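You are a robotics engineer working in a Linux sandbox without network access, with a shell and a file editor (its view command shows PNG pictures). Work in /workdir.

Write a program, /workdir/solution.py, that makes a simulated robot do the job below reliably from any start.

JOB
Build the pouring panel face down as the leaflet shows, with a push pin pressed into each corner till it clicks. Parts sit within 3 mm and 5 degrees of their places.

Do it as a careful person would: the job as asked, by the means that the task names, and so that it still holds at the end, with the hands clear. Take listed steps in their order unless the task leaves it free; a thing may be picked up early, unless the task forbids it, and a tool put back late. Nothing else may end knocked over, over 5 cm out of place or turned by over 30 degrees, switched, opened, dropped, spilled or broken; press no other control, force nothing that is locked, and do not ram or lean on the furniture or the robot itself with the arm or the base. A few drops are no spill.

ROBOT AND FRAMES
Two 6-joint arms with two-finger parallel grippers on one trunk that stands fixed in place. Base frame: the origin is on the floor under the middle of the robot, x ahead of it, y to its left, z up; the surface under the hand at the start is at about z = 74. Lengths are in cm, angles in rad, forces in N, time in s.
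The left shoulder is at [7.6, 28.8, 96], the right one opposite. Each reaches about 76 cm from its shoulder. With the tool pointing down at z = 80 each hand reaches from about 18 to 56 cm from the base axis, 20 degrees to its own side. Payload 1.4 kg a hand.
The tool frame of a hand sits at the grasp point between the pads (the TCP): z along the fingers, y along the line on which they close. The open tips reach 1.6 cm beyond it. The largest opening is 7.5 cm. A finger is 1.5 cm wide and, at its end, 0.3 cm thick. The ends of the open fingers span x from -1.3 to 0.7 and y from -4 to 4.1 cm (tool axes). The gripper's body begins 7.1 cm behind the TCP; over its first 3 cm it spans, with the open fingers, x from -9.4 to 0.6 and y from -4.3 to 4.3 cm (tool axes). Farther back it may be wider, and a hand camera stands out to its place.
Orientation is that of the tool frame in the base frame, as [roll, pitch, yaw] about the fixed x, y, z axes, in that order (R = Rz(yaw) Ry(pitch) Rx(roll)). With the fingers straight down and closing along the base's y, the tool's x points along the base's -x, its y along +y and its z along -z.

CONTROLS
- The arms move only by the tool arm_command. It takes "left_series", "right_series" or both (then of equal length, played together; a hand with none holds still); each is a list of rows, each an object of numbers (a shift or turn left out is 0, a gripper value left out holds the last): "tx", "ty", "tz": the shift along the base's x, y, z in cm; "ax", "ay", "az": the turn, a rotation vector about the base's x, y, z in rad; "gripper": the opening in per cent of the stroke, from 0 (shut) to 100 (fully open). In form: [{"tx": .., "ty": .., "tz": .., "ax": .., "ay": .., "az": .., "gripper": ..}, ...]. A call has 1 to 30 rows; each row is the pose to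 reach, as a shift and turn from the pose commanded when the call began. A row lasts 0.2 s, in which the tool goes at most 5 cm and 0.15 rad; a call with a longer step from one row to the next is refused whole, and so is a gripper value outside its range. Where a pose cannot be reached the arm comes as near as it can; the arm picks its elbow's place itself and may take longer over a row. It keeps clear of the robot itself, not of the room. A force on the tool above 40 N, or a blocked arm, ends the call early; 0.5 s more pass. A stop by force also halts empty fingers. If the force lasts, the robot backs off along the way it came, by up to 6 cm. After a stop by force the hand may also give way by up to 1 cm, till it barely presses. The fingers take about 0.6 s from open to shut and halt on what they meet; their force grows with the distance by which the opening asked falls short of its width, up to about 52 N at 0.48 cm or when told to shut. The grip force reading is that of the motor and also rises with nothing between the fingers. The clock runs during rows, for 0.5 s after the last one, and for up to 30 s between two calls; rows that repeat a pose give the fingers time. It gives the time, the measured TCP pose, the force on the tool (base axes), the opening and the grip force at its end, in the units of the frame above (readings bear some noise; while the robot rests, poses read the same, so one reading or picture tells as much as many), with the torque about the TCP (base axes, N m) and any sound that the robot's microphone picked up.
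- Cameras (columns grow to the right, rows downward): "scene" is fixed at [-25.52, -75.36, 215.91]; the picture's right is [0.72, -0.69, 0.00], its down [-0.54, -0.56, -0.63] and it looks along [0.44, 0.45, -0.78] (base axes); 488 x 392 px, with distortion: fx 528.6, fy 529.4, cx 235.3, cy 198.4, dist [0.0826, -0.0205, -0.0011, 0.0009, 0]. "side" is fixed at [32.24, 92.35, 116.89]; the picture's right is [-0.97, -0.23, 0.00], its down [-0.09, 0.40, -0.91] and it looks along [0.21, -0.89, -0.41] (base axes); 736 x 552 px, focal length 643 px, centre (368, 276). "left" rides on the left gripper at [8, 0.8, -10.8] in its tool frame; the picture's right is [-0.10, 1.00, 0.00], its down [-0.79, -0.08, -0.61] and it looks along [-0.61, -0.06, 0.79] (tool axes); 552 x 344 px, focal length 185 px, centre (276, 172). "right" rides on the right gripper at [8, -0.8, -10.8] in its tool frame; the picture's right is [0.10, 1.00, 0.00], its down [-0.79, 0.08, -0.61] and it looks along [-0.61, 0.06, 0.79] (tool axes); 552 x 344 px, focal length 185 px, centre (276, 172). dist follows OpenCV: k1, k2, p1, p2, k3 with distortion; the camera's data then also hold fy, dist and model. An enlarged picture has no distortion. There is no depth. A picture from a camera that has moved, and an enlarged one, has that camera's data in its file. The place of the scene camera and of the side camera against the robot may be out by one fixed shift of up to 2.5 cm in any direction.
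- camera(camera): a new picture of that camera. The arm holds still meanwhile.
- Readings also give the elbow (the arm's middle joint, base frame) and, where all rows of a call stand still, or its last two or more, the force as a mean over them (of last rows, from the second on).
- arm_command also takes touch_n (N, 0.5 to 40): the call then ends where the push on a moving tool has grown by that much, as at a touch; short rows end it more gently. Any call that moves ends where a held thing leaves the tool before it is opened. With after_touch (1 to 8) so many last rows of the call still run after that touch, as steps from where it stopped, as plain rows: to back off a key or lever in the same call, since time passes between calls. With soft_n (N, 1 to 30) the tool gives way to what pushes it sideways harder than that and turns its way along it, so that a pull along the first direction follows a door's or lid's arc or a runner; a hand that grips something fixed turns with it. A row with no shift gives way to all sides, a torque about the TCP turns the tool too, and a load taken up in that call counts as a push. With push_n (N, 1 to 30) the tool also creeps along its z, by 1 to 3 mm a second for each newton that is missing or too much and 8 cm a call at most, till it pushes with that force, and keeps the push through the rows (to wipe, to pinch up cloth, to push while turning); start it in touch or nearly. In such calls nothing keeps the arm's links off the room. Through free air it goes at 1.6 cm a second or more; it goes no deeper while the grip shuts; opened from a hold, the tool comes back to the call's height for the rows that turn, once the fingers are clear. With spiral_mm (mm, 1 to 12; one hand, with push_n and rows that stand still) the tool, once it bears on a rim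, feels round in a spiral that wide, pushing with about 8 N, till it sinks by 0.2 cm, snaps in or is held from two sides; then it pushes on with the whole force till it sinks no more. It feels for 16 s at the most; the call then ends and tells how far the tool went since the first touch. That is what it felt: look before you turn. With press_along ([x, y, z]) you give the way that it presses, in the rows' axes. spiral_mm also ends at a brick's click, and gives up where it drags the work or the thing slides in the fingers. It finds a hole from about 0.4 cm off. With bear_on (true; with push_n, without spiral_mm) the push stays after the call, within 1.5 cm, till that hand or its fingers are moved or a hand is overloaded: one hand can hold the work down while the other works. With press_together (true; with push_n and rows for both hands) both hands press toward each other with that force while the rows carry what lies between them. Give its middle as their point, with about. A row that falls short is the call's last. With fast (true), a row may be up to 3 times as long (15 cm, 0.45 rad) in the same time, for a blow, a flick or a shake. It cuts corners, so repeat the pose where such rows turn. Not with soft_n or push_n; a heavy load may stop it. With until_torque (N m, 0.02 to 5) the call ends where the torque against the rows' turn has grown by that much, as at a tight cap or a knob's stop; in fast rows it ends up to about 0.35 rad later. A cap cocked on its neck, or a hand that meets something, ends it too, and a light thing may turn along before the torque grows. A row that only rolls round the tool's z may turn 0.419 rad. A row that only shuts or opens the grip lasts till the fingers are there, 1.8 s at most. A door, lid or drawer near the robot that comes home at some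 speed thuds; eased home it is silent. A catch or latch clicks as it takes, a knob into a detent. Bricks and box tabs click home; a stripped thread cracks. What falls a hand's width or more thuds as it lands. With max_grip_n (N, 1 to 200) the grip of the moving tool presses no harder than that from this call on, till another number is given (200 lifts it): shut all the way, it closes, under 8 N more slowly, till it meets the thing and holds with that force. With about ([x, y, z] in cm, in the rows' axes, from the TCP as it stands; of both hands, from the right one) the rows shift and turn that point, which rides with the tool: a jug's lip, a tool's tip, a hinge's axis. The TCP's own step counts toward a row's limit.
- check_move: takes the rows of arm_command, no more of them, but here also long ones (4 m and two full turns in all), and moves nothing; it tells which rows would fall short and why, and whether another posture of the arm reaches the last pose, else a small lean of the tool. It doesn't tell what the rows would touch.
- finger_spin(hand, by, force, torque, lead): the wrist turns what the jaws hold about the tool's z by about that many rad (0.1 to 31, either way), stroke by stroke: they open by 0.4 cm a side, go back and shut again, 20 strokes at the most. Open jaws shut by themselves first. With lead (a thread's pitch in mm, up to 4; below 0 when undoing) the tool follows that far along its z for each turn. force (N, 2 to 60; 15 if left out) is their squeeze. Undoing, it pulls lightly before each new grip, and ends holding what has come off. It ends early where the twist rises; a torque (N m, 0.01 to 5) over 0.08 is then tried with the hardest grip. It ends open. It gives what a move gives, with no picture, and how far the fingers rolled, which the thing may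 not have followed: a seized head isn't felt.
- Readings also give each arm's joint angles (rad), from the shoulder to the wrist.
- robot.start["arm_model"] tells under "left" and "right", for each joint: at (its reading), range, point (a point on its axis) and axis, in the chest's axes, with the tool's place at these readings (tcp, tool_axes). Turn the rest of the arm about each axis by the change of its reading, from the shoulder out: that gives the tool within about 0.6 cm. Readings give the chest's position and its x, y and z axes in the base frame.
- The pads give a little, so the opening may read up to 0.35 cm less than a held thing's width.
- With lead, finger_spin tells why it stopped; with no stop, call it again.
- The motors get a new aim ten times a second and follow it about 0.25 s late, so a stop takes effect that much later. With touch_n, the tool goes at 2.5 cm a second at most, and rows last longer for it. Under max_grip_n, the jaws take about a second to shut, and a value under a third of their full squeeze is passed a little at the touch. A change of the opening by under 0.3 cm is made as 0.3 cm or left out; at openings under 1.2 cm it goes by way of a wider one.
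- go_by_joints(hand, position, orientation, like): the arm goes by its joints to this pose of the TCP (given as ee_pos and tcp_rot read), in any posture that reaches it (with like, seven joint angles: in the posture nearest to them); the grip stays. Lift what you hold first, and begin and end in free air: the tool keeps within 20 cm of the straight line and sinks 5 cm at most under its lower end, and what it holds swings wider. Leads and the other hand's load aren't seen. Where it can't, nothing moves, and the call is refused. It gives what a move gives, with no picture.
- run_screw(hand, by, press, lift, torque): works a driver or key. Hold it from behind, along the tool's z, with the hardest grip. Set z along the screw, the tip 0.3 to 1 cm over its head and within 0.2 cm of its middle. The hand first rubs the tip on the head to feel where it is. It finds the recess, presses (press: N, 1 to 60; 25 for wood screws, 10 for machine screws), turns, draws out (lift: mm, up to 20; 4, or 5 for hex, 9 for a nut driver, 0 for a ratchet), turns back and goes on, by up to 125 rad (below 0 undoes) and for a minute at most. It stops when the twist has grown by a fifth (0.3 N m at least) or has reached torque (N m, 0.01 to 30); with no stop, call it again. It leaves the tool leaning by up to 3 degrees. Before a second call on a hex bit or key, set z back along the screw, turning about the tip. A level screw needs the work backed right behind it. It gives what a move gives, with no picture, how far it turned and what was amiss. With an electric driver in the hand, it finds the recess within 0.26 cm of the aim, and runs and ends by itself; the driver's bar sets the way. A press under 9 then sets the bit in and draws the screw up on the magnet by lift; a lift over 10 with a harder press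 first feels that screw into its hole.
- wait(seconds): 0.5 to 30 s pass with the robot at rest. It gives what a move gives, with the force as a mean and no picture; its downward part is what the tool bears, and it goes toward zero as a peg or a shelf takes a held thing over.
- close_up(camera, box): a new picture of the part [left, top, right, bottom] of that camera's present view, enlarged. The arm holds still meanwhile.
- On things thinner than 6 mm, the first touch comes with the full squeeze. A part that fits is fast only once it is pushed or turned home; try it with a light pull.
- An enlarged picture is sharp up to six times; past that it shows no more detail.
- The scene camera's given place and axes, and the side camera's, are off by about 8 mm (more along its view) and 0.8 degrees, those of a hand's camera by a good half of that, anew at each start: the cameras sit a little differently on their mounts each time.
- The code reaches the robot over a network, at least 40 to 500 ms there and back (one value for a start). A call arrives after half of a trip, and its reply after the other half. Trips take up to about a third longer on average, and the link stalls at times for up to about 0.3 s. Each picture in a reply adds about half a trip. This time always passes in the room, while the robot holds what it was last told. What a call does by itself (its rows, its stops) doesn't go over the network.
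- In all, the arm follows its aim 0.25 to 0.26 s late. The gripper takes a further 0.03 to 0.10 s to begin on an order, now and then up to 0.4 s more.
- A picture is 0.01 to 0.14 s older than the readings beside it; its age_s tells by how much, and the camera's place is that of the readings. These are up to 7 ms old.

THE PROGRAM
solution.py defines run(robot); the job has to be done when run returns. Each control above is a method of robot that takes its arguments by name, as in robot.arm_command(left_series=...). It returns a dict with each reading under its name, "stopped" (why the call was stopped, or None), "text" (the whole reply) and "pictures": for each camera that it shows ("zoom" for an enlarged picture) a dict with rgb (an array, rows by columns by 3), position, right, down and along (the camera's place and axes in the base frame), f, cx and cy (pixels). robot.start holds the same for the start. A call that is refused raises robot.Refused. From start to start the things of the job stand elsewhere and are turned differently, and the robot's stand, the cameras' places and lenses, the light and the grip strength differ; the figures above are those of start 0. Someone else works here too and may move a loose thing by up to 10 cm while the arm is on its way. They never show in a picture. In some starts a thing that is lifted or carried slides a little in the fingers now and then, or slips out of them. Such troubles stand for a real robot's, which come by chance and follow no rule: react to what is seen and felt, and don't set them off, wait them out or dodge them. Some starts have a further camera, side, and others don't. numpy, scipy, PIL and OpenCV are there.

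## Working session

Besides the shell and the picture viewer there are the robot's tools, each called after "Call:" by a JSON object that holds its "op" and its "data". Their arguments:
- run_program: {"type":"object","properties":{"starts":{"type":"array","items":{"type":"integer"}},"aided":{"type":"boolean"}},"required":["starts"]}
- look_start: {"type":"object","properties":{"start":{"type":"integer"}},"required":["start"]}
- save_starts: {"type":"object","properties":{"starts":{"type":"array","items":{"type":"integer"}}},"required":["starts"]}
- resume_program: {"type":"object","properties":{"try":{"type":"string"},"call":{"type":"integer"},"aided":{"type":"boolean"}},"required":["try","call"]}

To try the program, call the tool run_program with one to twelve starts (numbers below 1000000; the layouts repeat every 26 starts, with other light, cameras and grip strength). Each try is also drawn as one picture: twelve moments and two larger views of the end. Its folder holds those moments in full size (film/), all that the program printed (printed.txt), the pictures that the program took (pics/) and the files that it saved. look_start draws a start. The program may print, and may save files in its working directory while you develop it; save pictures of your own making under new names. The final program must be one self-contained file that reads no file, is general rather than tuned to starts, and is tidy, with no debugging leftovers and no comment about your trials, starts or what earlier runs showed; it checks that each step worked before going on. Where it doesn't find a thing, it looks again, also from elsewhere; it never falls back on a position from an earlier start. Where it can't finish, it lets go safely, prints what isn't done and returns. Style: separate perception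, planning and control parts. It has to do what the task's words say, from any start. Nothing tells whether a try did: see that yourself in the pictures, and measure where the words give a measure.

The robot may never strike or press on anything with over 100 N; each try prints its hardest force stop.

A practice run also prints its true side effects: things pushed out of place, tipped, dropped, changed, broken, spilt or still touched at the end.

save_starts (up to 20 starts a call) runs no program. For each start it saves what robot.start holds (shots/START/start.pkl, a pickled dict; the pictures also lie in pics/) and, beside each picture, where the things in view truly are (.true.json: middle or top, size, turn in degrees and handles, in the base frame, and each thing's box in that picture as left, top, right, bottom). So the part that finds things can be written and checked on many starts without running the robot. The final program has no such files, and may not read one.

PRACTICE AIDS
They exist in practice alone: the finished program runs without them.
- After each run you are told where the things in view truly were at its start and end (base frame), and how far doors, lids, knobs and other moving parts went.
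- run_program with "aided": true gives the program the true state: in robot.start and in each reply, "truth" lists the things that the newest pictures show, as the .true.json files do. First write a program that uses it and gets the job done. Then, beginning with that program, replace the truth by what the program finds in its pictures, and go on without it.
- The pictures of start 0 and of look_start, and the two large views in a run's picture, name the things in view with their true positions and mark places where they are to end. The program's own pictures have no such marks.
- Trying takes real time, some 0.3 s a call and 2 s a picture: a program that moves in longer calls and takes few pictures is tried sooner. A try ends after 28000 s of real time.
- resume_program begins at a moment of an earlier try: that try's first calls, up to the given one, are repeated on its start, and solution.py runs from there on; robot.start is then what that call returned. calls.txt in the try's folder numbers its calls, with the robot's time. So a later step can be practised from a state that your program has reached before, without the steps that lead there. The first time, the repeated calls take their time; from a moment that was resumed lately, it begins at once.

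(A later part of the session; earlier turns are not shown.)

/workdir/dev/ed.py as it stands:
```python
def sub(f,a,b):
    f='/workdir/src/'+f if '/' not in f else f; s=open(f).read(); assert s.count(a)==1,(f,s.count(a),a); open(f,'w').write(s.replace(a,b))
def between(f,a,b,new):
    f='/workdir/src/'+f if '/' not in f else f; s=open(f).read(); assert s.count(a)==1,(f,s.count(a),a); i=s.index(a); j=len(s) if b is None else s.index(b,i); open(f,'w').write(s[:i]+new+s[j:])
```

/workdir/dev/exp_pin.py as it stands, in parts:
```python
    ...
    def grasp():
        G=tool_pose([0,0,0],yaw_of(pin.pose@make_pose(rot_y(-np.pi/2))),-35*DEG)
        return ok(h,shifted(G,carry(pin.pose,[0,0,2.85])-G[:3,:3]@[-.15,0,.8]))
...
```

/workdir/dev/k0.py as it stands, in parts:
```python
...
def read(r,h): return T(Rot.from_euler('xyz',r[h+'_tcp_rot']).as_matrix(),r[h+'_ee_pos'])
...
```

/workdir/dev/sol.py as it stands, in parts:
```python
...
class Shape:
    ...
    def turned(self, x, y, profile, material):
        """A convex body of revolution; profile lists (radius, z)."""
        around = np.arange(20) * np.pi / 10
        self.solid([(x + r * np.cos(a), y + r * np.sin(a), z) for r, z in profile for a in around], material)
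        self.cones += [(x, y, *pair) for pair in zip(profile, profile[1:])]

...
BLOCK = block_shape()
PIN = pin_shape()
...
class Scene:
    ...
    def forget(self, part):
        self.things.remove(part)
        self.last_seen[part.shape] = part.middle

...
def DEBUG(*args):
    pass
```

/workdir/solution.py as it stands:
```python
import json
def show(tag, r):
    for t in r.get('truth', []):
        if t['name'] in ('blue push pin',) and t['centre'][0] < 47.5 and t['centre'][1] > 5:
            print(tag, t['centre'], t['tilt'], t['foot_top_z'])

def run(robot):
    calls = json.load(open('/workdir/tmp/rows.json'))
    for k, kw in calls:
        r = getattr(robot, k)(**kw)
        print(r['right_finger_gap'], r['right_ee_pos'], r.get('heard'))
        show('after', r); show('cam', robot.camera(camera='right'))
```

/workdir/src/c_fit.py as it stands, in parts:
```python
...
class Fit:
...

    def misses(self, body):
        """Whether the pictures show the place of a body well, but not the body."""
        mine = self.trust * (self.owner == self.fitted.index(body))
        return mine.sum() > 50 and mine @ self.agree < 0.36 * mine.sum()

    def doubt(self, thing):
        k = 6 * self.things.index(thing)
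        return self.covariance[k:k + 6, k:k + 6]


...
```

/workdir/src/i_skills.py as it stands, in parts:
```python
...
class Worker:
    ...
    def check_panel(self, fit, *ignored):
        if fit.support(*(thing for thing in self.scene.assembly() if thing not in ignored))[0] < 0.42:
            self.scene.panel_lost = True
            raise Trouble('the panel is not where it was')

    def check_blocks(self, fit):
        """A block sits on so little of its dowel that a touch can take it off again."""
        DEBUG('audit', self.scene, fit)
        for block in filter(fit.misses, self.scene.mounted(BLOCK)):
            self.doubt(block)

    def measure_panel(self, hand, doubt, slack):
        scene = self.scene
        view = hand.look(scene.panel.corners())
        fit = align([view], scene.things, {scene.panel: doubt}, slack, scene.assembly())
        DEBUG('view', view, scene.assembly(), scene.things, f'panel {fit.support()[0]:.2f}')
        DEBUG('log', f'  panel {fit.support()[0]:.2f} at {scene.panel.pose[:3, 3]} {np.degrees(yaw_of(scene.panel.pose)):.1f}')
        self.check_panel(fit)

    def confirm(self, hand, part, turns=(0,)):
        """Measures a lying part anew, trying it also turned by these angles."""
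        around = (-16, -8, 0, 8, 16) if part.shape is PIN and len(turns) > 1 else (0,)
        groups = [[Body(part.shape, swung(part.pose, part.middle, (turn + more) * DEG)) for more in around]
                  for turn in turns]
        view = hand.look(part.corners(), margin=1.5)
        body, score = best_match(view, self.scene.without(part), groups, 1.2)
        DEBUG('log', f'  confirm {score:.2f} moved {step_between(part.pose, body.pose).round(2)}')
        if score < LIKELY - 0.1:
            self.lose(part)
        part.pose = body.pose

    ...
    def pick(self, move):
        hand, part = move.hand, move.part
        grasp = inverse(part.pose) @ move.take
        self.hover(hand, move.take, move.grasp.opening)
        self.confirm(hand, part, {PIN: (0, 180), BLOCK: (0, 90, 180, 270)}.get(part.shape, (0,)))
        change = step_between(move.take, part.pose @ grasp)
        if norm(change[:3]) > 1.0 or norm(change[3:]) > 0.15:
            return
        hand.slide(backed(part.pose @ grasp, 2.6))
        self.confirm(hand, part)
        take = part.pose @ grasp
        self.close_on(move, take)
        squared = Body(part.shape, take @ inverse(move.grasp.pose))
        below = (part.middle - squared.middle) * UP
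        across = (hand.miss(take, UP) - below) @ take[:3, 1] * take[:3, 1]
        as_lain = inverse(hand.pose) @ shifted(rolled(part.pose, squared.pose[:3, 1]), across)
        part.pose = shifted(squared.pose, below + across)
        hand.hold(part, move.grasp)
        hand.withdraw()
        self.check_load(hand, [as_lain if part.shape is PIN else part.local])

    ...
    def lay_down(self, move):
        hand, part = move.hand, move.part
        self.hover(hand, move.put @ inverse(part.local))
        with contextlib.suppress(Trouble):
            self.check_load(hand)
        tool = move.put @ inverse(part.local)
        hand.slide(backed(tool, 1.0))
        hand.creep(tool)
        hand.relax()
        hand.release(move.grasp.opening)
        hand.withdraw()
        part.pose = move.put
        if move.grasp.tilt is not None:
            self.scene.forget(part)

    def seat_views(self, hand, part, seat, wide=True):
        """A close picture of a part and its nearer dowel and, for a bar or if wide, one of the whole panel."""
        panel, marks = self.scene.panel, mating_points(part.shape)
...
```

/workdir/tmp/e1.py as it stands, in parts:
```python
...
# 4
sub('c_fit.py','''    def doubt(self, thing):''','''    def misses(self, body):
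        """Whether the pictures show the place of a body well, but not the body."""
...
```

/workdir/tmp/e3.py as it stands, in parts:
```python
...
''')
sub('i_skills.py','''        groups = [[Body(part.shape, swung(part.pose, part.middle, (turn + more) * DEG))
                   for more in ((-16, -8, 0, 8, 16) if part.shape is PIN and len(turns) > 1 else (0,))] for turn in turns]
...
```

```bash
cd /workdir && export OMP_NUM_THREADS=1 OPENBLAS_NUM_THREADS=1 && python3 - <<'E'
import sys; sys.path.insert(0,'dev')
from ed import *
between('i_skills.py','    def check_blocks(self, fit):','    def measure_panel','''    def check_assembly(self, fit):
        """The uppermost parts may have been knocked off again, or may hang on top of a dowel."""
        DEBUG('audit', self.scene, fit)
        uppermost = next(filter(None, map(self.scene.mounted, (BLOCK, SHORT_BAR, LONG_BAR))), [])
        amiss = [part for part in uppermost if fit.misses(part, 0.36 if part.shape is BLOCK else 0.45)]
        self.check_panel(fit, *amiss[:1])
        for part in amiss:
            self.doubt(part)

''')
sub('i_skills.py',"""            self.check_panel(fit)
            self.check_blocks(fit)
""","""            self.check_assembly(fit)
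""")
sub('c_fit.py','''    def misses(self, body):
        """Whether the pictures show the place of a body well, but not the body."""''','''    def misses(self, body, share):
        """Whether the pictures show the place of a body well, but less than that share of its edges."""''')
sub('c_fit.py',"< 0.36 * mine.sum()","< share * mine.sum()")
sub('i_skills.py',"""        if move.grasp.tilt is not None:
            self.scene.forget(part)
""","""        if move.grasp.tilt is not None:
            self.scene.forget(part)
        elif part.shape is PIN:
            self.confirm(hand, part, (0, -30, 30))
""")
E
grep -n "misses" src/*.py; sed -n '/^class Robot/,$p' src/h_survey.py; ls runs/046_start144/st | sort -n | head -20 | tr '\n' ' '
```

```text
src/c_fit.py:279:    def misses(self, body, share):
src/e_kinematics.py:155:        def misses(state):
src/e_kinematics.py:160:        best = least_squares(misses, self.state, method='lm', xtol=1e-3, ftol=1e-3)
src/h_survey.py:115:        misses = 0
src/h_survey.py:116:        while misses < 5:
src/h_survey.py:117:            misses += not self.sight(hand, calibration, self.scene.things)
src/i_skills.py:47:        amiss = [part for part in uppermost if fit.misses(part, 0.36 if part.shape is BLOCK else 0.45)]
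class Robot:
    """Both hands at one scene; while one works, the other waits at the side."""

    def __init__(self, robot, scene):
        self.scene = scene
        self.hands = [Hand(robot, name) for name in ('right', 'left')]
        self.lookouts = {hand: Lookouts(hand) for hand in self.hands}
        self.out = list(self.hands)

    def park(self, keep=None):
        for hand in [hand for hand in self.out if hand is not keep]:
            side = hand.arm.side
            self.go(hand, hand.arm.solve(tool_pose((24, -52 * side, 100), -0.9 * side)))
            self.out.remove(hand)

    def use(self, hand):
        self.park(keep=hand)
        self.out = [hand]

    def go(self, hand, q, gap=None):
        path = route(self.scene, hand, q, gap)
        if path is None:
            raise Trouble(f'the {hand.name} hand has no clear way')
        hand.travel(path, gap=gap)

    def visit(self, hand, merit):
        """Takes the hand to its best lookout."""
        self.use(hand)
        index, path = self.lookouts[hand].best(self.scene, merit)
        hand.travel(path)
        return index

    def recover(self):
        """Notes a part that has left the fingers, and takes the hands clear."""
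        for hand in self.out:
            part = hand.load
            if part and hand.gap < hand.grasp.width - 1:
                hand.release(FULL_GAP)
                self.scene.forget(part)
            if self.scene.clearance(carry(hand.pose, outline(hand)), hand.load) < 1.0:
                hand.withdraw()
            if hand.stopped:
                hand.resync()


class Survey:
    """Finds the panel, calibrates both arms on it, and finds the other things."""

    SIGHTINGS = 10
    LOOKS = 24
    OVERVIEWS = ((48, 9), (40, -3), (48, 21), (57, 3), (38, 14))

    def __init__(self, robot):
        self.robot, self.scene = robot, robot.scene
        self.beginnings = 0
        self.dice = np.random.default_rng(0)

    def overview(self, hand, middle):
        """A high view of the table around a place, which also gives the camera's colour cast."""
        lookouts = self.robot.lookouts[hand]
        x, y = grid(np.linspace(-15, 15, 7), np.linspace(-24, 24, 7))
        high = hand.arm.tool(lookouts.q)[:, 2, 3] > 94
        self.robot.visit(hand, high * lookouts.sight(np.c_[x + middle[0], y + middle[1], 0 * x + PANEL_Z]).sum(1))
        view = hand.look()
        colour = Chart(view, TABLE_Z).table_colour()
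        hand.gain = view.gain = np.float32(view.gain * TABLE_GREY / colour)
        return view

    def find_panel(self, hand, middle):
        chart = Chart(self.overview(hand, middle), PANEL_Z)
        leads = [lead for lead in chart.by_colour(PANEL, [], 0.4) if lead.place[0] > STAND.bounds[1][0] + PANEL_HALF[0]]
        for lead in leads[:2]:
            panel = Body(PANEL, flat_pose(*lead.place, lead.yaw))
            if self.sight(hand, Calibration(hand.arm, panel, anchored=False), [panel]):
                return panel
        raise Trouble('the panel is not to be seen')

    def find_panel_again(self, hand):
        """Looks for the panel, with the parts on it, around the place where it was."""
        scene, panel = self.scene, self.scene.panel
        before = panel.pose
        for aside in ((0, 0, 0), (-6, 8, 0), (-6, -8, 0), (8, 0, 0)):
            chart = Chart(self.overview(hand, before[:3, 3] + aside), PANEL_Z + 0.5)
            for _, _, place, yaw in chart.by_colour(PANEL, hand.in_view(chart.view.camera), 0.4)[:2]:
                panel.pose = flat_pose(*place[:2], PANEL_Z, yaw_of(before) + wrap(2 * (yaw - yaw_of(before))) / 2)
                view = hand.look(panel.corners(), margin=3.0)
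                fit = align([view], scene.things, {panel: spread(1.2, 0.08, 0.2, 0.004)}, 3.5, scene.assembly())
                DEBUG('view', view, scene.assembly(), scene.things, f'refind {fit.support()[0]:.2f}')
                if fit.support()[0] > 0.52 and fit.support()[1] > 60:
                    scene.panel_lost = False
                    return
            panel.pose = before
        raise Trouble('the panel is not to be found')

    def sight(self, hand, calibration, things):
        """Measures where the camera is against the panel, and learns from it."""
        panel, doubt = calibration.panel, calibration.doubt(hand.q) + spread(0.15, 0.005)
        slack = float(np.clip(2 * np.sqrt(np.trace(doubt[:3, :3]) + 400 * np.trace(doubt[3:, 3:])), 0.8, 5))
        view = hand.look(panel.corners(), margin=slack)
        fit = align([view], things, {view.camera: doubt}, slack, [panel])
        share, count = fit.support()
        DEBUG('sight', view, [panel], things, share, count, slack)
        if share > 0.4 and count > 60:
            calibration.add(hand.q, hand.play, view.camera.pose, fit.doubt(view.camera))
        return share > 0.4 and count > 60

    def calibrate(self, hand, anchored):
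        panel = self.scene.panel
        calibration = Calibration(hand.arm, panel, anchored)
        lookouts = self.robot.lookouts[hand]
        marks = carry(panel.pose, np.c_[np.vstack([DOWELS, (DOWELS + np.roll(DOWELS, 1, 0)) / 2]), np.ones(8)])
        fresh = (lookouts.sight(marks) > 0.15).sum(1) >= 7
        misses = 0
        while misses < 5:
            misses += not self.sight(hand, calibration, self.scene.things)
            if len(calibration.sightings) == self.SIGHTINGS:
                return
            news = np.linalg.slogdet(np.eye(6) + calibration.doubt(lookouts.q) @ np.linalg.inv(spread(0.1, 0.004)))[1]
            fresh &= lookouts.elsewhere(0.25)
            self.robot.visit(hand, news * fresh)
        raise Trouble(f'the {hand.name} camera does not make out the panel')

    def find_leaflet(self):
        x, y = grid((22, 30), np.linspace(-28, 28, 9))
        foot = self.scene.panel.pose[:3, 3] + np.c_[x, y, 0 * x]
        finder = LeafletFinder(self.scene)
        for hand in self.robot.hands[::-1]:
            lookouts = self.robot.lookouts[hand]
            merit = lookouts.sight(foot).sum(1)
            for _ in range(5):
                self.robot.visit(hand, merit)
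                finder.add(hand.look())
                leaflet = finder.leaflet()
                if leaflet:
                    return leaflet
                merit *= lookouts.elsewhere(0.6)
        return None

    def search(self, shapes, near=None):
        """Looks around, first near a place if one is given, till the scene holds all things of these shapes."""
        scene, robot = self.scene, self.robot
        x, y = grid(np.arange(20, 84, 4.0), np.arange(-56, 57, 4.0) + scene.panel.pose[1, 3])
        cells = np.c_[x, y, np.full(len(x), TABLE_Z + 1)]

        def around(place, reach):
            return np.exp(-0.5 * (norm(cells[:, :2] - place[:2]) / reach) ** 2)

        low = level_of(scene.without(*(hand.load for hand in robot.hands)), cells) < TABLE_Z + 7
        need = around(scene.panel.middle + (3, 0, 0), 45) * low * (x > scene.panel.middle[0] - 23)
        need *= 1 if near is None else 0.02 + around(near, 8)
        sights = {hand: robot.lookouts[hand].sight(cells) for hand in robot.hands}
        for turn in range(self.LOOKS):
            if not any(scene.missing(shape) for shape in shapes if shape in PARTS or turn < 10):
                return
            merits = {hand: sight @ need * (1 if hand in robot.out else 0.6) * self.dice.uniform(0.85, 1, len(sight))
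                      for hand, sight in sights.items()}
            hand = max(merits, key=lambda hand: merits[hand].max())
            index = robot.visit(hand, merits[hand])
            total = need.sum()
            need *= 1 - 0.9 * sights[hand][index]
            sights[hand][~robot.lookouts[hand].elsewhere(0.25)] = 0
            for place in scan(hand, scene, max(LIKELY, 0.8 - 0.02 * turn)):
                need += 0.03 * total * around(place, 2.5)
            DEBUG('log', f'look {turn} {hand.name} {hand.pose[:3, 3].round()} ' + ' '.join(str(len(scene.parts(s))) for s in [*PARTS, RACK]))

    def begin(self):
        """Till things are found, the hands keep above them all, and before the place where the leaflet may be."""
        scene, (first, second) = self.scene, self.robot.hands
        ceiling = Body(block_of('unknown things', 10, 100, -80, 90, 70, TABLE_Z + 5.5))
        scene.things, scene.guards = [], [Body(STAND), ceiling]
        first.arm.errors = second.arm.errors = ERROR_MEAN
        self.beginnings += 1
        panel = scene.panel = self.find_panel(first, self.OVERVIEWS[(self.beginnings - 1) % len(self.OVERVIEWS)])
        wall = Body(block_of('unknown leaflet', LEAFLET_NEAREST, 60, -30, 30, -2, 30), make_pose(at=panel.pose[:3, 3]))
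        scene.guards.append(wall)
        mat = scene.mat = Body(MAT_SHAPE, raised(panel.pose, TABLE_Z - PANEL_Z))
        scene.things += [panel, mat]
        mat.ride_on(panel)
        self.calibrate(first, anchored=False)
        self.overview(second, panel.middle)
        self.calibrate(second, anchored=True)
        mat.ride_on(None)
        leaflet = self.find_leaflet()
        if leaflet:
            scene.things.append(leaflet)
            scene.guards.remove(wall)
        self.search([*PARTS, RACK])
        scene.guards.remove(ceiling)
        scene.extent = np.vstack([thing.corners()[:, :2] for thing in scene.things])
0.pkl 71.pkl 91.pkl 144.pkl 204.pkl 219.pkl 236.pkl 289.pkl 327.pkl 348.pkl 351.pkl 357.pkl 371.pkl 388.pkl 421.pkl 437.pkl 476.pkl 493.pkl 502.pkl 504.pkl 
```

```bash
cd /workdir && export OMP_NUM_THREADS=1 OPENBLAS_NUM_THREADS=1 && python3 - <<'E'
import sys; sys.path.insert(0,'dev')
from ed import *
sub('i_skills.py','''    def confirm(self, hand, part, turns=(0,)):
        """Measures a lying part anew, trying it also turned by these angles."""
        around = (-16, -8, 0, 8, 16) if part.shape is PIN and len(turns) > 1 else (0,)
''','''    def confirm(self, hand, part, afresh=False):
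        """Measures a lying part anew; afresh, it is also tried turned."""
        turns = {PIN: (0, 180), BLOCK: (0, 90, 180, 270)}.get(part.shape, (0,)) if afresh else (0,)
        around = (-16, -8, 0, 8, 16) if part.shape is PIN and afresh else (0,)
''')
sub('i_skills.py',"self.confirm(hand, part, {PIN: (0, 180), BLOCK: (0, 90, 180, 270)}.get(part.shape, (0,)))","self.confirm(hand, part, afresh=True)")
sub('i_skills.py',"self.confirm(hand, part, (0, -30, 30))","self.confirm(hand, part, afresh=True)")
E
python3 dev/build.py exp_job && echo /workdir/runs/046_start144/st/348.pkl > dev/resume.txt; awk 'length>120 && !/DEBUG/{print FILENAME": "FNR}' src/*.py
```

```text
(no output)
```

Call:
{"op": "resume_program", "data": {"try": "046_start144", "call": 348}}

```text
start 144: the program ran to its end; ended at 1842 s after 977 calls; force stops 0; side effects: none; picture: runs/049_start144/film.png
truly, at the start (base frame, cm): long bar middle [50.1, 27.7, 75.0], turned -1.0 degrees; short bar middle [44.7, -13.5, 75.0], turned -2.0 degrees; long bar middle [50.7, 34.5, 75.0], turned 7.0 degrees; short bar middle [42.6, -18.8, 75.0], turned -5.0 degrees; corner block middle [33.8, 44.5, 74.9], turned -125.0 degrees; corner block middle [48.2, 48.3, 74.9], turned -136.0 degrees; corner block middle [41.3, -29.2, 74.9], turned -93.0 degrees; corner block middle [77.2, -13.9, 74.9], turned 55.0 degrees; blue push pin middle [73.2, -26.2, 75.2], turned -5.0 degrees; blue push pin middle [54.3, -41.6, 75.2], turned -110.0 degrees; blue push pin middle [52.1, -25.9, 75.2], turned -36.0 degrees; blue push pin middle [65.2, -10.5, 75.2], turned -131.0 degrees; birch panel middle [47.0, 7.0, 75.9], turned -90.0 degrees
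truly, at the end (base frame, cm): long bar middle [56.1, 7.0, 75.9], turned -90.0 degrees; short bar middle [47.2, 18.6, 75.9], turned 0.0 degrees; long bar middle [38.2, 7.2, 75.9], turned -90.0 degrees; short bar middle [47.0, -4.5, 75.9], turned -1.0 degrees; corner block middle [39.7, -2.7, 76.4], turned 179.0 degrees; corner block middle [39.8, 17.0, 76.4], turned 89.0 degrees; corner block middle [54.4, -2.9, 76.4], turned -91.0 degrees; corner block middle [54.6, 16.9, 76.4], turned 0.0 degrees; blue push pin middle [56.0, -4.5, 78.4], turned 65.0 degrees; blue push pin middle [38.1, -4.4, 78.4], turned 163.0 degrees; blue push pin middle [38.3, 18.7, 78.4], turned -151.0 degrees; blue push pin middle [56.2, 18.5, 78.4], turned -157.0 degrees
LEFT {} real 743 troubles ['351:a long bar is not to be seen on ', '356:a long bar does not sit right']
```

```bash
cd /workdir && export OMP_NUM_THREADS=1 OPENBLAS_NUM_THREADS=1 && cp -r src tmp/src_v10 && cat dev/build.py && python3 dev/build.py final && wc -l solution.py && grep -c DEBUG solution.py; grep -n "open(\|pickle\|/workdir" solution.py; python3 -c "import ast;ast.parse(open('solution.py').read())" && head -40 solution.py && awk 'length>120{print FILENAME": "FNR}' solution.py
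```

```text
import glob,sys,re
src=''.join(open(f).read() for f in sorted(glob.glob('/workdir/src/*.py')))
open('/workdir/dev/sol.py','w').write(src+'\n\ndef DEBUG(*args):\n    pass\n')
if len(sys.argv)>1:
    if sys.argv[1]=='final': open('/workdir/solution.py','w').write(re.sub(r'(?m)^ *DEBUG\(.*\n','',src))
    else: open('/workdir/solution.py','w').write(f'import os; os.environ["OMP_NUM_THREADS"]=os.environ["OPENBLAS_NUM_THREADS"]="1"\nimport sys; sys.path.insert(0,"/workdir/dev")\nfrom {sys.argv[1]} import run\n')
2718 solution.py
0
"""Builds the pouring panel: long bars, short bars, corner blocks, push pins.

Geometry     poses and the shapes of the parts
Perception   finds parts and fits their edges in the pictures
Kinematics   the arms, and what their readings leave out
Planning     grasps, free places and clear paths
Control      moves, grips and presses
Job          the steps of the leaflet, each checked before the next

Lengths are in cm, angles in rad, forces in N; poses are 4 x 4 matrices, or stacks of them.
"""
import collections
import contextlib
import functools
import itertools

import cv2
import numpy as np
from scipy.linalg import eigh
from scipy.ndimage import grey_erosion
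from scipy.optimize import least_squares, linprog
from scipy.spatial import ConvexHull
from scipy.spatial.transform import Rotation


class Trouble(Exception):
    """A step did not go as planned."""


# ================================================================= geometry

UP = np.array([0.0, 0.0, 1.0])
DEG = np.pi / 180


def rot_about(axis, angle):
    a, b = (axis + 1) % 3, (axis + 2) % 3
    rot = np.zeros(np.shape(angle) + (3, 3))
    rot[..., axis, axis] = 1
    rot[..., a, a] = rot[..., b, b] = np.cos(angle)
```

Call:
{"op": "run_program", "data": {"starts": [156,158,159,160,161,165,167,169,171,173,175,178]}}

```text
start 156: the program ran to its end; ended at 1663 s after 1168 calls; force stops 0; side effects: none; picture: runs/050_start156/film.png
truly, at the start (base frame, cm): long bar middle [48.2, 25.6, 75.0], turned -2.0 degrees; short bar middle [46.8, -15.7, 75.0], turned -10.0 degrees; long bar middle [31.2, 22.4, 75.0], turned -84.0 degrees; short bar middle [42.4, -22.8, 75.0], turned 173.0 degrees; corner block middle [40.2, 48.9, 74.9], turned -85.0 degrees; corner block middle [48.1, 35.8, 74.9], turned 115.0 degrees; corner block middle [40.4, -34.1, 74.9], turned 173.0 degrees; corner block middle [63.6, -6.9, 74.9], turned -136.0 degrees; blue push pin middle [80.3, -24.5, 75.2], turned 36.0 degrees; blue push pin middle [49.7, -37.0, 75.2], turned -102.0 degrees; blue push pin middle [62.1, -37.1, 75.2], turned -127.0 degrees; blue push pin middle [50.1, -29.1, 75.2], turned -92.0 degrees; birch panel middle [47.0, 7.0, 75.9], turned -90.0 degrees
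truly, at the end (base frame, cm): long bar middle [38.1, 6.8, 75.9], turned -90.0 degrees; short bar middle [47.2, 18.3, 75.9], turned 0.0 degrees; long bar middle [56.1, 6.7, 75.9], turned -90.0 degrees; short bar middle [47.1, -4.8, 75.9], turned 180.0 degrees; corner block middle [54.5, 16.7, 76.4], turned -1.0 degrees; corner block middle [39.8, 16.7, 76.4], turned 90.0 degrees; corner block middle [54.4, -3.2, 76.4], turned -89.0 degrees; corner block middle [39.7, -3.1, 76.4], turned 180.0 degrees; blue push pin middle [56.0, -4.8, 78.4], turned -174.0 degrees; blue push pin middle [38.2, 18.3, 78.4], turned 165.0 degrees; blue push pin middle [56.1, 18.2, 78.4], turned -165.0 degrees; blue push pin middle [38.1, -4.8, 78.4], turned 16.0 degrees
Setback: a short bar is not where it was.
Setback: a corner block is not where it was.

start 158: the program ran to its end; ended at 1633 s after 1140 calls; force stops 0; side effects: none; picture: runs/050_start158/film.png
truly, at the start (base frame, cm): long bar middle [51.4, 27.4, 75.0], turned 4.0 degrees; short bar middle [43.9, -14.9, 75.0], turned 0.0 degrees; long bar middle [44.1, 32.9, 75.0], turned 3.0 degrees; short bar middle [47.9, -32.2, 75.0], turned 64.0 degrees; corner block middle [61.6, 40.9, 74.9], turned -149.0 degrees; corner block middle [43.6, 54.8, 74.9], turned 65.0 degrees; corner block middle [33.6, -28.7, 74.9], turned 109.0 degrees; corner block middle [65.9, -42.2, 74.9], turned 102.0 degrees; blue push pin middle [71.1, -16.2, 75.2], turned -154.0 degrees; blue push pin middle [63.9, -2.4, 75.2], turned 150.0 degrees; blue push pin middle [72.2, -22.4, 75.2], turned -144.0 degrees; blue push pin middle [58.4, -38.5, 75.2], turned -99.0 degrees; birch panel middle [47.0, 7.0,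 75.9], turned -90.0 degrees
truly, at the end (base frame, cm): long bar middle [54.7, 7.3, 75.9], turned -91.0 degrees; short bar middle [45.6, -4.0, 75.9], turned -1.0 degrees; long bar middle [36.8, 7.7, 75.9], turned -91.0 degrees; short bar middle [45.9, 19.0, 75.9], turned 179.0 degrees; corner block middle [38.6, 17.5, 76.4], turned 89.0 degrees; corner block middle [53.3, 17.2, 76.4], turned -1.0 degrees; corner block middle [38.2, -2.3, 76.4], turned 179.0 degrees; corner block middle [52.9, -2.6, 76.4], turned -91.0 degrees; blue push pin middle [37.0, 19.1, 78.4], turned 114.0 degrees; blue push pin middle [54.5, -4.2, 78.4], turned -161.0 degrees; blue push pin middle [54.9, 18.8, 78.4], turned -136.0 degrees; blue push pin middle [36.6, -3.9, 78.4], turned 167.0 degrees
Setback: the panel is not where it was.

start 159: the program ran to its end; ended at 1730 s after 1397 calls; force stops 0; side effects: none; picture: runs/050_start159/film.png
truly, at the start (base frame, cm): long bar middle [47.0, 37.5, 75.0], turned 0.0 degrees; short bar middle [47.7, -7.9, 75.0], turned 24.0 degrees; long bar middle [43.0, 47.0, 75.0], turned 6.0 degrees; short bar middle [29.6, 3.4, 75.0], turned 98.0 degrees; corner block middle [33.6, 61.1, 74.9], turned 40.0 degrees; corner block middle [31.4, 30.9, 74.9], turned -123.0 degrees; corner block middle [69.7, -4.2, 74.9], turned -180.0 degrees; corner block middle [58.6, -30.4, 74.9], turned 6.0 degrees; blue push pin middle [66.0, 19.6, 75.2], turned 145.0 degrees; blue push pin middle [68.4, -21.0, 75.2], turned -72.0 degrees; blue push pin middle [50.8, -21.4, 75.2], turned -67.0 degrees; blue push pin middle [39.5, -24.9, 75.2], turned 146.0 degrees; birch panel middle [47.0, 17.0, 75.9], turned -90.0 degrees
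truly, at the end (base frame, cm): long bar middle [38.4, 16.7, 75.9], turned -90.0 degrees; short bar middle [47.3, 28.3, 75.9], turned 1.0 degrees; long bar middle [56.4, 16.8, 75.9], turned -89.0 degrees; short bar middle [47.5, 5.3, 75.9], turned -180.0 degrees; corner block middle [54.9, 6.9, 76.4], turned -89.0 degrees; corner block middle [40.1, 6.7, 76.4], turned -179.0 degrees; corner block middle [54.7, 26.7, 76.4], turned 0.0 degrees; corner block middle [40.0, 26.6, 76.4], turned 90.0 degrees; blue push pin middle [56.3, 28.3, 78.4], turned -167.0 degrees; blue push pin middle [56.5, 5.3, 78.4], turned -155.0 degrees; blue push pin middle [38.4, 28.1, 78.4], turned 88.0 degrees; blue push pin middle [38.6, 5.2, 78.4], turned 162.0 degrees
Setback: the corner block does not go on its dowel.
Setback: the push pin is not to be seen in the fingers.

start 160: the program ran to its end; ended at 1546 s after 979 calls; force stops 0; side effects: none; picture: runs/050_start160/film.png
truly, at the start (base frame, cm): long bar middle [39.5, 32.9, 75.0], turned -1.0 degrees; short bar middle [40.1, -9.3, 75.0], turned -4.0 degrees; long bar middle [47.7, 40.0, 75.0], turned -168.0 degrees; short bar middle [41.1, -15.1, 75.0], turned 1.0 degrees; corner block middle [56.4, 50.3, 74.9], turned 140.0 degrees; corner block middle [29.3, 56.9, 74.9], turned -168.0 degrees; corner block middle [41.8, -28.8, 74.9], turned 16.0 degrees; corner block middle [52.6, -33.5, 74.9], turned 76.0 degrees; blue push pin middle [37.8, -6.6, 75.2], turned -104.0 degrees; blue push pin middle [53.5, -23.0, 75.4], turned 163.0 degrees; blue push pin middle [56.7, -2.4, 75.2], turned 166.0 degrees; blue push pin middle [69.8, -22.9, 75.2], turned -9.0 degrees; birch panel middle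 [42.0, 12.0, 75.9], turned -90.0 degrees
truly, at the end (base frame, cm): long bar middle [33.1, 12.1, 75.9], turned -90.0 degrees; short bar middle [42.1, 23.6, 75.9], turned 0.0 degrees; long bar middle [51.1, 12.0, 75.9], turned 90.0 degrees; short bar middle [42.2, 0.5, 75.9], turned 0.0 degrees; corner block middle [34.8, 22.0, 76.4], turned 91.0 degrees; corner block middle [49.5, 22.0, 76.4], turned 0.0 degrees; corner block middle [34.7, 2.2, 76.4], turned -180.0 degrees; corner block middle [49.5, 2.1, 76.4], turned -90.0 degrees; blue push pin middle [33.1, 23.6, 78.4], turned 96.0 degrees; blue push pin middle [33.1, 0.6, 78.4], turned -39.0 degrees; blue push pin middle [51.0, 23.6, 78.4], turned -166.0 degrees; blue push pin middle [51.1, 0.6, 78.4], turned -146.0 degrees
Setback: the push pin does not go on its dowel.

start 161: the program ran to its end; ended at 1382 s after 858 calls; force stops 0; side effects: none; picture: runs/050_start161/film.png
truly, at the start (base frame, cm): long bar middle [56.7, 43.8, 75.0], turned -84.0 degrees; short bar middle [28.6, -16.7, 75.0], turned -90.0 degrees; long bar middle [34.0, 60.4, 75.0], turned 76.0 degrees; short bar middle [34.2, -1.5, 75.0], turned 2.0 degrees; corner block middle [44.0, 61.9, 74.9], turned 126.0 degrees; corner block middle [37.1, 39.8, 74.9], turned -66.0 degrees; corner block middle [35.6, -17.8, 74.9], turned -165.0 degrees; corner block middle [45.4, -11.8, 74.9], turned 158.0 degrees; blue push pin middle [50.9, -12.1, 75.2], turned 169.0 degrees; blue push pin middle [61.0, 18.9, 75.2], turned 15.0 degrees; blue push pin middle [45.0, -27.9, 75.2], turned -143.0 degrees; blue push pin middle [62.8, 0.9, 75.2], turned -147.0 degrees; birch panel middle [42.0, 17.0, 75.9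], turned -90.0 degrees
truly, at the end (base frame, cm): long bar middle [33.0, 17.1, 75.9], turned 90.0 degrees; short bar middle [42.0, 5.5, 75.9], turned 0.0 degrees; long bar middle [51.0, 17.0, 75.9], turned -90.0 degrees; short bar middle [42.1, 28.6, 75.9], turned 0.0 degrees; corner block middle [34.7, 27.0, 76.4], turned 90.0 degrees; corner block middle [49.4, 26.9, 76.4], turned -1.0 degrees; corner block middle [49.4, 7.0, 76.4], turned -90.0 degrees; corner block middle [34.7, 7.1, 76.4], turned 180.0 degrees; blue push pin middle [33.1, 5.5, 78.4], turned -64.0 degrees; blue push pin middle [33.2, 28.6, 78.5], turned -159.0 degrees; blue push pin middle [51.0, 5.5, 78.4], turned -156.0 degrees; blue push pin middle [51.0, 28.5, 78.4], turned -175.0 degrees
Setback: a corner block is not where it was.

start 165: the program ran to its end; ended at 2033 s after 1263 calls; force stops 0; side effects: none; picture: runs/050_start165/film.png
truly, at the start (base frame, cm): long bar middle [57.8, 28.4, 75.0], turned 14.0 degrees; short bar middle [45.1, -12.1, 75.0], turned -1.0 degrees; long bar middle [33.0, 39.9, 75.0], turned -95.0 degrees; short bar middle [45.6, -22.4, 75.0], turned 5.0 degrees; corner block middle [57.0, 41.5, 74.9], turned 160.0 degrees; corner block middle [44.0, 40.2, 74.9], turned 158.0 degrees; corner block middle [42.8, -31.0, 74.9], turned 75.0 degrees; corner block middle [34.0, -40.9, 74.9], turned 101.0 degrees; blue push pin middle [30.9, -13.4, 75.2], turned -169.0 degrees; blue push pin middle [76.8, -21.1, 75.2], turned -26.0 degrees; blue push pin middle [66.9, -2.5, 75.2], turned -8.0 degrees; blue push pin middle [68.7, -25.7, 75.2], turned -101.0 degrees; birch panel middle [47.0, 7.0, 75.9], turned -90.0 degrees
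truly, at the end (base frame, cm): long bar middle [56.0, 7.3, 75.9], turned -89.0 degrees; short bar middle [47.3, -4.5, 75.9], turned 1.0 degrees; long bar middle [38.0, 6.8, 75.9], turned -89.0 degrees; short bar middle [46.8, 18.5, 75.9], turned 1.0 degrees; corner block middle [39.4, 16.8, 76.4], turned 92.0 degrees; corner block middle [54.1, 17.1, 76.4], turned 1.0 degrees; corner block middle [54.6, -2.8, 76.4], turned -88.0 degrees; corner block middle [39.8, -3.0, 76.4], turned -178.0 degrees; blue push pin middle [38.3, -4.7, 78.4], turned 166.0 degrees; blue push pin middle [56.2, -4.3, 78.4], turned -3.0 degrees; blue push pin middle [55.7, 18.7, 78.4], turned 48.0 degrees; blue push pin middle [37.8, 18.3, 78.4], turned 154.0 degrees
Setback: the left arm was stopped: stopped in row 6 (left hand): the held thing left the tool; the commanded pose is now the measured one.
Setback: a corner block is not where it was.
Setback: the corner block does not go on its dowel.

start 167: the program ran to its end; ended at 1534 s after 1092 calls; force stops 0; side effects: none; picture: runs/050_start167/film.png
truly, at the start (base frame, cm): long bar middle [43.5, 31.9, 75.0], turned -2.0 degrees; short bar middle [34.1, -9.2, 75.0], turned 170.0 degrees; long bar middle [32.8, 39.1, 75.0], turned -11.0 degrees; short bar middle [26.1, -24.4, 75.0], turned -128.0 degrees; corner block middle [30.1, 51.0, 74.9], turned -61.0 degrees; corner block middle [46.8, 48.0, 74.9], turned 64.0 degrees; corner block middle [65.2, -19.9, 74.9], turned -164.0 degrees; corner block middle [43.5, -21.9, 74.9], turned 77.0 degrees; blue push pin middle [54.2, 12.1, 75.2], turned 175.0 degrees; blue push pin middle [45.8, -35.8, 75.2], turned -154.0 degrees; blue push pin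 middle [59.4, -10.0, 75.2], turned -79.0 degrees; blue push pin middle [55.4, -27.5, 75.2], turned -121.0 degrees; birch panel middle [37.0, 12.0, 75.9], turned -90.0 degrees
truly, at the end (base frame, cm): long bar middle [27.9, 12.1, 75.9], turned -90.0 degrees; short bar middle [36.9, 23.5, 75.9], turned 180.0 degrees; long bar middle [45.9, 12.0, 75.9], turned 90.0 degrees; short bar middle [36.9, 0.5, 75.9], turned -180.0 degrees; corner block middle [44.3, 21.9, 76.4], turned 0.0 degrees; corner block middle [29.5, 22.0, 76.4], turned 89.0 degrees; corner block middle [44.3, 2.1, 76.4], turned -90.0 degrees; corner block middle [29.5, 2.1, 76.4], turned 180.0 degrees; blue push pin middle [45.9, 23.5, 78.4], turned -94.0 degrees; blue push pin middle [45.8, 0.5, 78.4], turned 166.0 degrees; blue push pin middle [27.9, 0.5, 78.4], turned 55.0 degrees; blue push pin middle [28.0, 23.5, 78.4], turned -78.0 degrees
Setback: the left arm was stopped: stopped in row 12 (left hand): the held thing left the tool; the commanded pose is now the measured one.
Setback: a long bar is not where it was.
Setback: the corner block does not go on its dowel.

start 169: the program ran to its end; ended at 1331 s after 997 calls; force stops 0; side effects: none; picture: runs/050_start169/film.png
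truly, at the start (base frame, cm): long bar middle [49.0, 36.5, 75.0], turned 177.0 degrees; short bar middle [46.5, -3.3, 75.0], turned 5.0 degrees; long bar middle [64.7, 55.9, 75.0], turned -78.0 degrees; short bar middle [40.3, -10.3, 75.0], turned 0.0 degrees; corner block middle [54.1, 48.2, 74.9], turned -32.0 degrees; corner block middle [42.2, 49.6, 74.9], turned -84.0 degrees; corner block middle [36.5, -23.8, 74.9], turned -98.0 degrees; corner block middle [66.8, 12.3, 74.9], turned -99.0 degrees; blue push pin middle [46.0, -27.9, 75.2], turned -75.0 degrees; blue push pin middle [64.6, 23.8, 75.2], turned -107.0 degrees; blue push pin middle [74.3, -7.0, 75.2], turned 44.0 degrees; blue push pin middle [61.9, -28.2, 75.2], turned -58.0 degrees; birch panel middle [47.0, 17.0, 75.9], turned -90.0 degrees
truly, at the end (base frame, cm): long bar middle [55.7, 17.0, 75.9], turned 89.0 degrees; short bar middle [46.6, 5.5, 75.9], turned 0.0 degrees; long bar middle [37.8, 17.1, 75.9], turned -91.0 degrees; short bar middle [46.8, 28.5, 75.9], turned -1.0 degrees; corner block middle [39.5, 27.0, 76.4], turned 90.0 degrees; corner block middle [54.2, 26.9, 76.4], turned -1.0 degrees; corner block middle [39.3, 7.2, 76.4], turned 179.0 degrees; corner block middle [54.0, 7.0, 76.4], turned -91.0 degrees; blue push pin middle [37.6, 5.6, 78.4], turned 151.0 degrees; blue push pin middle [55.8, 28.4, 78.4], turned -164.0 degrees; blue push pin middle [55.6, 5.4, 78.4], turned 156.0 degrees; blue push pin middle [37.9, 28.6, 78.4], turned -156.0 degrees

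start 171: the program ran to its end; ended at 4292 s after 3768 calls; force stops 4, the hardest at 40 N; side effects: pp corner0 is still touched; picture: runs/050_start171/film.png
truly, at the start (base frame, cm): long bar middle [49.2, 29.9, 75.0], turned -24.0 degrees; short bar middle [27.2, -12.6, 75.0], turned 99.0 degrees; long bar middle [36.6, 40.8, 75.0], turned 2.0 degrees; short bar middle [62.8, -32.7, 75.0], turned 70.0 degrees; corner block middle [38.0, 56.2, 74.9], turned -105.0 degrees; corner block middle [60.2, 15.5, 74.9], turned 26.0 degrees; corner block middle [28.0, -28.7, 74.9], turned -21.0 degrees; corner block middle [38.2, -15.5, 74.9], turned -117.0 degrees; blue push pin middle [61.3, 0.0, 75.2], turned 164.0 degrees; blue push pin middle [40.6, -26.1, 75.2], turned 148.0 degrees; blue push pin middle [50.0, -26.1, 75.2], turned -120.0 degrees; blue push pin middle [58.0, -11.0, 75.2], turned -50.0 degrees; birch panel middle [42.0, 7.0, 75.9], turned -90.0 degrees
truly, at the end (base frame, cm): long bar middle [49.4, 8.7, 75.9], turned -91.0 degrees; short bar middle [40.2, -2.7, 75.9], turned 179.0 degrees; long bar middle [31.4, 8.9, 75.9], turned -91.0 degrees; short bar middle [40.5, 19.0, 77.2], turned 6.0 degrees; corner block middle [34.1, 17.8, 79.0], turned 90.0 degrees; corner block middle [32.9, -1.0, 76.4], turned 179.0 degrees; corner block middle [41.8, -14.8, 74.9], turned -127.0 degrees; corner block middle [47.6, -1.2, 76.4], turned -91.0 degrees; blue push pin middle [27.6, 28.4, 75.2], turned -162.0 degrees; blue push pin middle [40.6, -26.1, 75.2], turned 148.0 degrees; blue push pin middle [50.0, -26.1, 75.2], turned -120.0 degrees; blue push pin middle [58.0, -11.0, 75.2], turned -50.0 degrees; birch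 panel middle [40.4, 8.8, 75.9], turned -91.0 degrees; panel leaflet middle [78.8, 9.5, 87.3], turned -89.0 degrees
 arm was stopped: stopped in row 1 (right hand): the arm was blocked; the commanded pose is now the measured one.
Setback: the right arm was stopped: stopped in row 1 (right hand): the arm was blocked; the commanded pose is now the measured one.
Setback: the panel is not where it was.
Setback: the panel is not where it was.
Setback: the left arm was stopped: stopped in row 1 (left hand): the force on the tool passed its limit at 40 N (the readings are from after the stop); the commanded pose is now the measured one.
Setback: the panel is not where it was.
Setback: the panel is not where it was.
Setback: a corner block does not sit right.
Setback: a corner block is not to be seen on its seat.
Setback: a corner block does not sit right.
Setback: the right arm was stopped: stopped in row 1 (right hand): the arm was blocked; the commanded pose is now the measured one.
Setback: the corner block does not go on its dowel.
Setback: a corner block is not where it was.
Setback: the panel is not where it was.
Setback: the left arm was stopped: stopped in row 2 (left hand): the arm was blocked (hand on something outside); the commanded pose is now the measured one.
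Setback: the panel is not where it was.
Setback: the panel is not where it was.
Setback: the panel is not where it was.
Setback: the panel is not where it was.
Setback: the left arm was stopped: stopped in row 1 (left hand): the arm was blocked; the commanded pose is now the measured one.
Setback: the left arm was stopped: out of reach.
Setback: the corner block is not to be seen in the fingers.
Setback: the left arm was stopped: stopped in row 1 (left hand): the force on the tool passed its limit at 40 N (the readings are from after the stop); the commanded pose is now the measured one.
Setback: the panel is not where it was.
Setback: the left arm was stopped: stopped in row 2 (left hand): the force on the tool passed its limit at 40 N (the readings are from after the stop); the commanded pose is now the measured one.
Setback: there is no way for a corner block.
Setback: there is no way for a corner block.
Setback: there is no way for a corner block.
Setback: there is no way for a corner block.
Setback: there is no way for a corner block.
Setback: there is no place for the corner block.
Setback: there is no place for the corner block.
Setback: there is no place for the corner block.
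Not done: the hands are not clear of the work.
Not done: 2 x corner block not in place.
Not done: 4 x push pin not in place.

start 173: the program ran to its end; ended at 2400 s after 1451 calls; force stops 0; side effects: none; picture: runs/050_start173/film.png
truly, at the start (base frame, cm): long bar middle [46.5, 21.6, 75.0], turned 168.0 degrees; short bar middle [44.5, -17.4, 75.0], turned -3.0 degrees; long bar middle [59.1, 29.5, 75.0], turned 6.0 degrees; short bar middle [50.9, -28.3, 75.0], turned -14.0 degrees; corner block middle [42.9, 47.8, 74.9], turned -74.0 degrees; corner block middle [55.5, 37.2, 74.9], turned -11.0 degrees; corner block middle [75.4, -42.9, 74.9], turned 78.0 degrees; corner block middle [54.8, -41.7, 74.9], turned -15.0 degrees; blue push pin middle [67.3, -5.2, 75.2], turned -16.0 degrees; blue push pin middle [36.3, -23.1, 75.2], turned 118.0 degrees; blue push pin middle [42.9, -38.1, 75.2], turned -144.0 degrees; blue push pin middle [78.7, -30.1, 75.2], turned 154.0 degrees; birch panel middle [52.0, 2.0, 75.9], turned -90.0 degrees
truly, at the end (base frame, cm): long bar middle [38.8, 1.8, 75.9], turned 91.0 degrees; short bar middle [48.0, -9.5, 75.9], turned 1.0 degrees; long bar middle [56.8, 2.2, 75.9], turned -89.0 degrees; short bar middle [47.5, 13.5, 75.9], turned -179.0 degrees; corner block middle [40.2, 11.8, 76.4], turned 92.0 degrees; corner block middle [54.9, 12.1, 76.4], turned 2.0 degrees; corner block middle [55.4, -7.8, 76.4], turned -89.0 degrees; corner block middle [40.7, -8.0, 76.4], turned -178.0 degrees; blue push pin middle [57.0, -9.3, 78.4], turned 178.0 degrees; blue push pin middle [38.6, 13.3, 78.4], turned -99.0 degrees; blue push pin middle [39.1, -9.7, 78.4], turned -86.0 degrees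; blue push pin middle [56.5, 13.7, 78.4], turned -6.0 degrees
Setback: the short bar does not go on its dowel.
Setback: the corner block does not go on its dowel.

start 175: the program ran to its end; ended at 1948 s after 1435 calls; force stops 0; side effects: none; picture: runs/050_start175/film.png
truly, at the start (base frame, cm): long bar middle [59.3, 36.0, 75.0], turned 10.0 degrees; short bar middle [50.3, -5.2, 75.0], turned -7.0 degrees; long bar middle [56.0, 45.0, 75.0], turned -4.0 degrees; short bar middle [37.0, -21.6, 75.0], turned 93.0 degrees; corner block middle [65.8, 55.4, 74.9], turned 35.0 degrees; corner block middle [43.5, 65.1, 74.9], turned 112.0 degrees; corner block middle [44.2, -14.4, 74.9], turned 171.0 degrees; corner block middle [73.0, 2.7, 74.9], turned 168.0 degrees; blue push pin middle [75.6, -10.5, 75.2], turned -73.0 degrees; blue push pin middle [47.2, -22.4, 75.2], turned -80.0 degrees; blue push pin middle [51.6, -30.3, 75.2], turned -70.0 degrees; blue push pin middle [56.9, -16.3, 75.2], turned -21.0 degrees
truly, at the end (base frame, cm): long bar middle [39.2, 17.1, 75.9], turned -90.0 degrees; short bar middle [48.3, 5.6, 75.9], turned 0.0 degrees; long bar middle [57.2, 17.2, 75.9], turned -90.0 degrees; short bar middle [48.1, 28.6, 75.9], turned 0.0 degrees; corner block middle [55.7, 7.2, 76.4], turned -89.0 degrees; corner block middle [40.9, 27.0, 76.4], turned 91.0 degrees; corner block middle [40.9, 7.1, 76.4], turned -180.0 degrees; corner block middle [55.5, 27.1, 76.4], turned 0.0 degrees; blue push pin middle [57.1, 28.6, 78.4], turned 103.0 degrees; blue push pin middle [57.3, 5.6, 78.4], turned -176.0 degrees; blue push pin middle [39.4, 5.5, 78.4], turned -164.0 degrees; blue push pin middle [39.2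, 28.5, 78.4], turned -134.0 degrees
Setback: the fingers have not got the push pin.

start 178: the program ran to its end; ended at 1801 s after 1362 calls; force stops 0; side effects: none; picture: runs/050_start178/film.png
truly, at the start (base frame, cm): long bar middle [63.5, 29.9, 75.0], turned 177.0 degrees; short bar middle [46.3, -12.4, 75.0], turned 169.0 degrees; long bar middle [43.1, 43.8, 75.0], turned -84.0 degrees; short bar middle [48.2, -20.9, 75.0], turned -1.0 degrees; corner block middle [51.8, 54.6, 74.9], turned -104.0 degrees; corner block middle [56.3, 45.6, 74.9], turned -172.0 degrees; corner block middle [74.7, -24.9, 74.9], turned -143.0 degrees; corner block middle [46.3, -29.4, 74.9], turned -89.0 degrees; blue push pin middle [52.8, -39.0, 75.2], turned -56.0 degrees; blue push pin middle [36.4, -27.2, 75.2], turned 146.0 degrees; blue push pin middle [67.5, -9.8, 75.2], turned -125.0 degrees; blue push pin middle [41.3, -39.4, 75.2], turned 173.0 degrees; birch panel middle [52.0, 7.0, 75.9], turned -90.0 degrees
truly, at the end (base frame, cm): long bar middle [56.9, 6.7, 75.9], turned 90.0 degrees; short bar middle [47.9, 18.1, 75.9], turned -180.0 degrees; long bar middle [38.9, 6.6, 75.9], turned 90.0 degrees; short bar middle [47.9, -4.9, 75.9], turned 0.0 degrees; corner block middle [40.5, 16.6, 76.4], turned 90.0 degrees; corner block middle [55.1, 16.6, 76.4], turned -1.0 degrees; corner block middle [40.5, -3.2, 76.4], turned -180.0 degrees; corner block middle [55.2, -3.3, 76.4], turned -90.0 degrees; blue push pin middle [39.0, -4.9, 78.4], turned -53.0 degrees; blue push pin middle [56.8, 18.2, 78.4], turned -159.0 degrees; blue push pin middle [56.9, -4.8, 78.4], turned -92.0 degrees; blue push pin middle [38.9,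 18.1, 78.4], turned 168.0 degrees
Setback: a short bar is not where it was.
Setback: the corner block does not go on its dowel.
Setback: the corner block does not go on its dowel.
Setback: the corner block does not go on its dowel.
```

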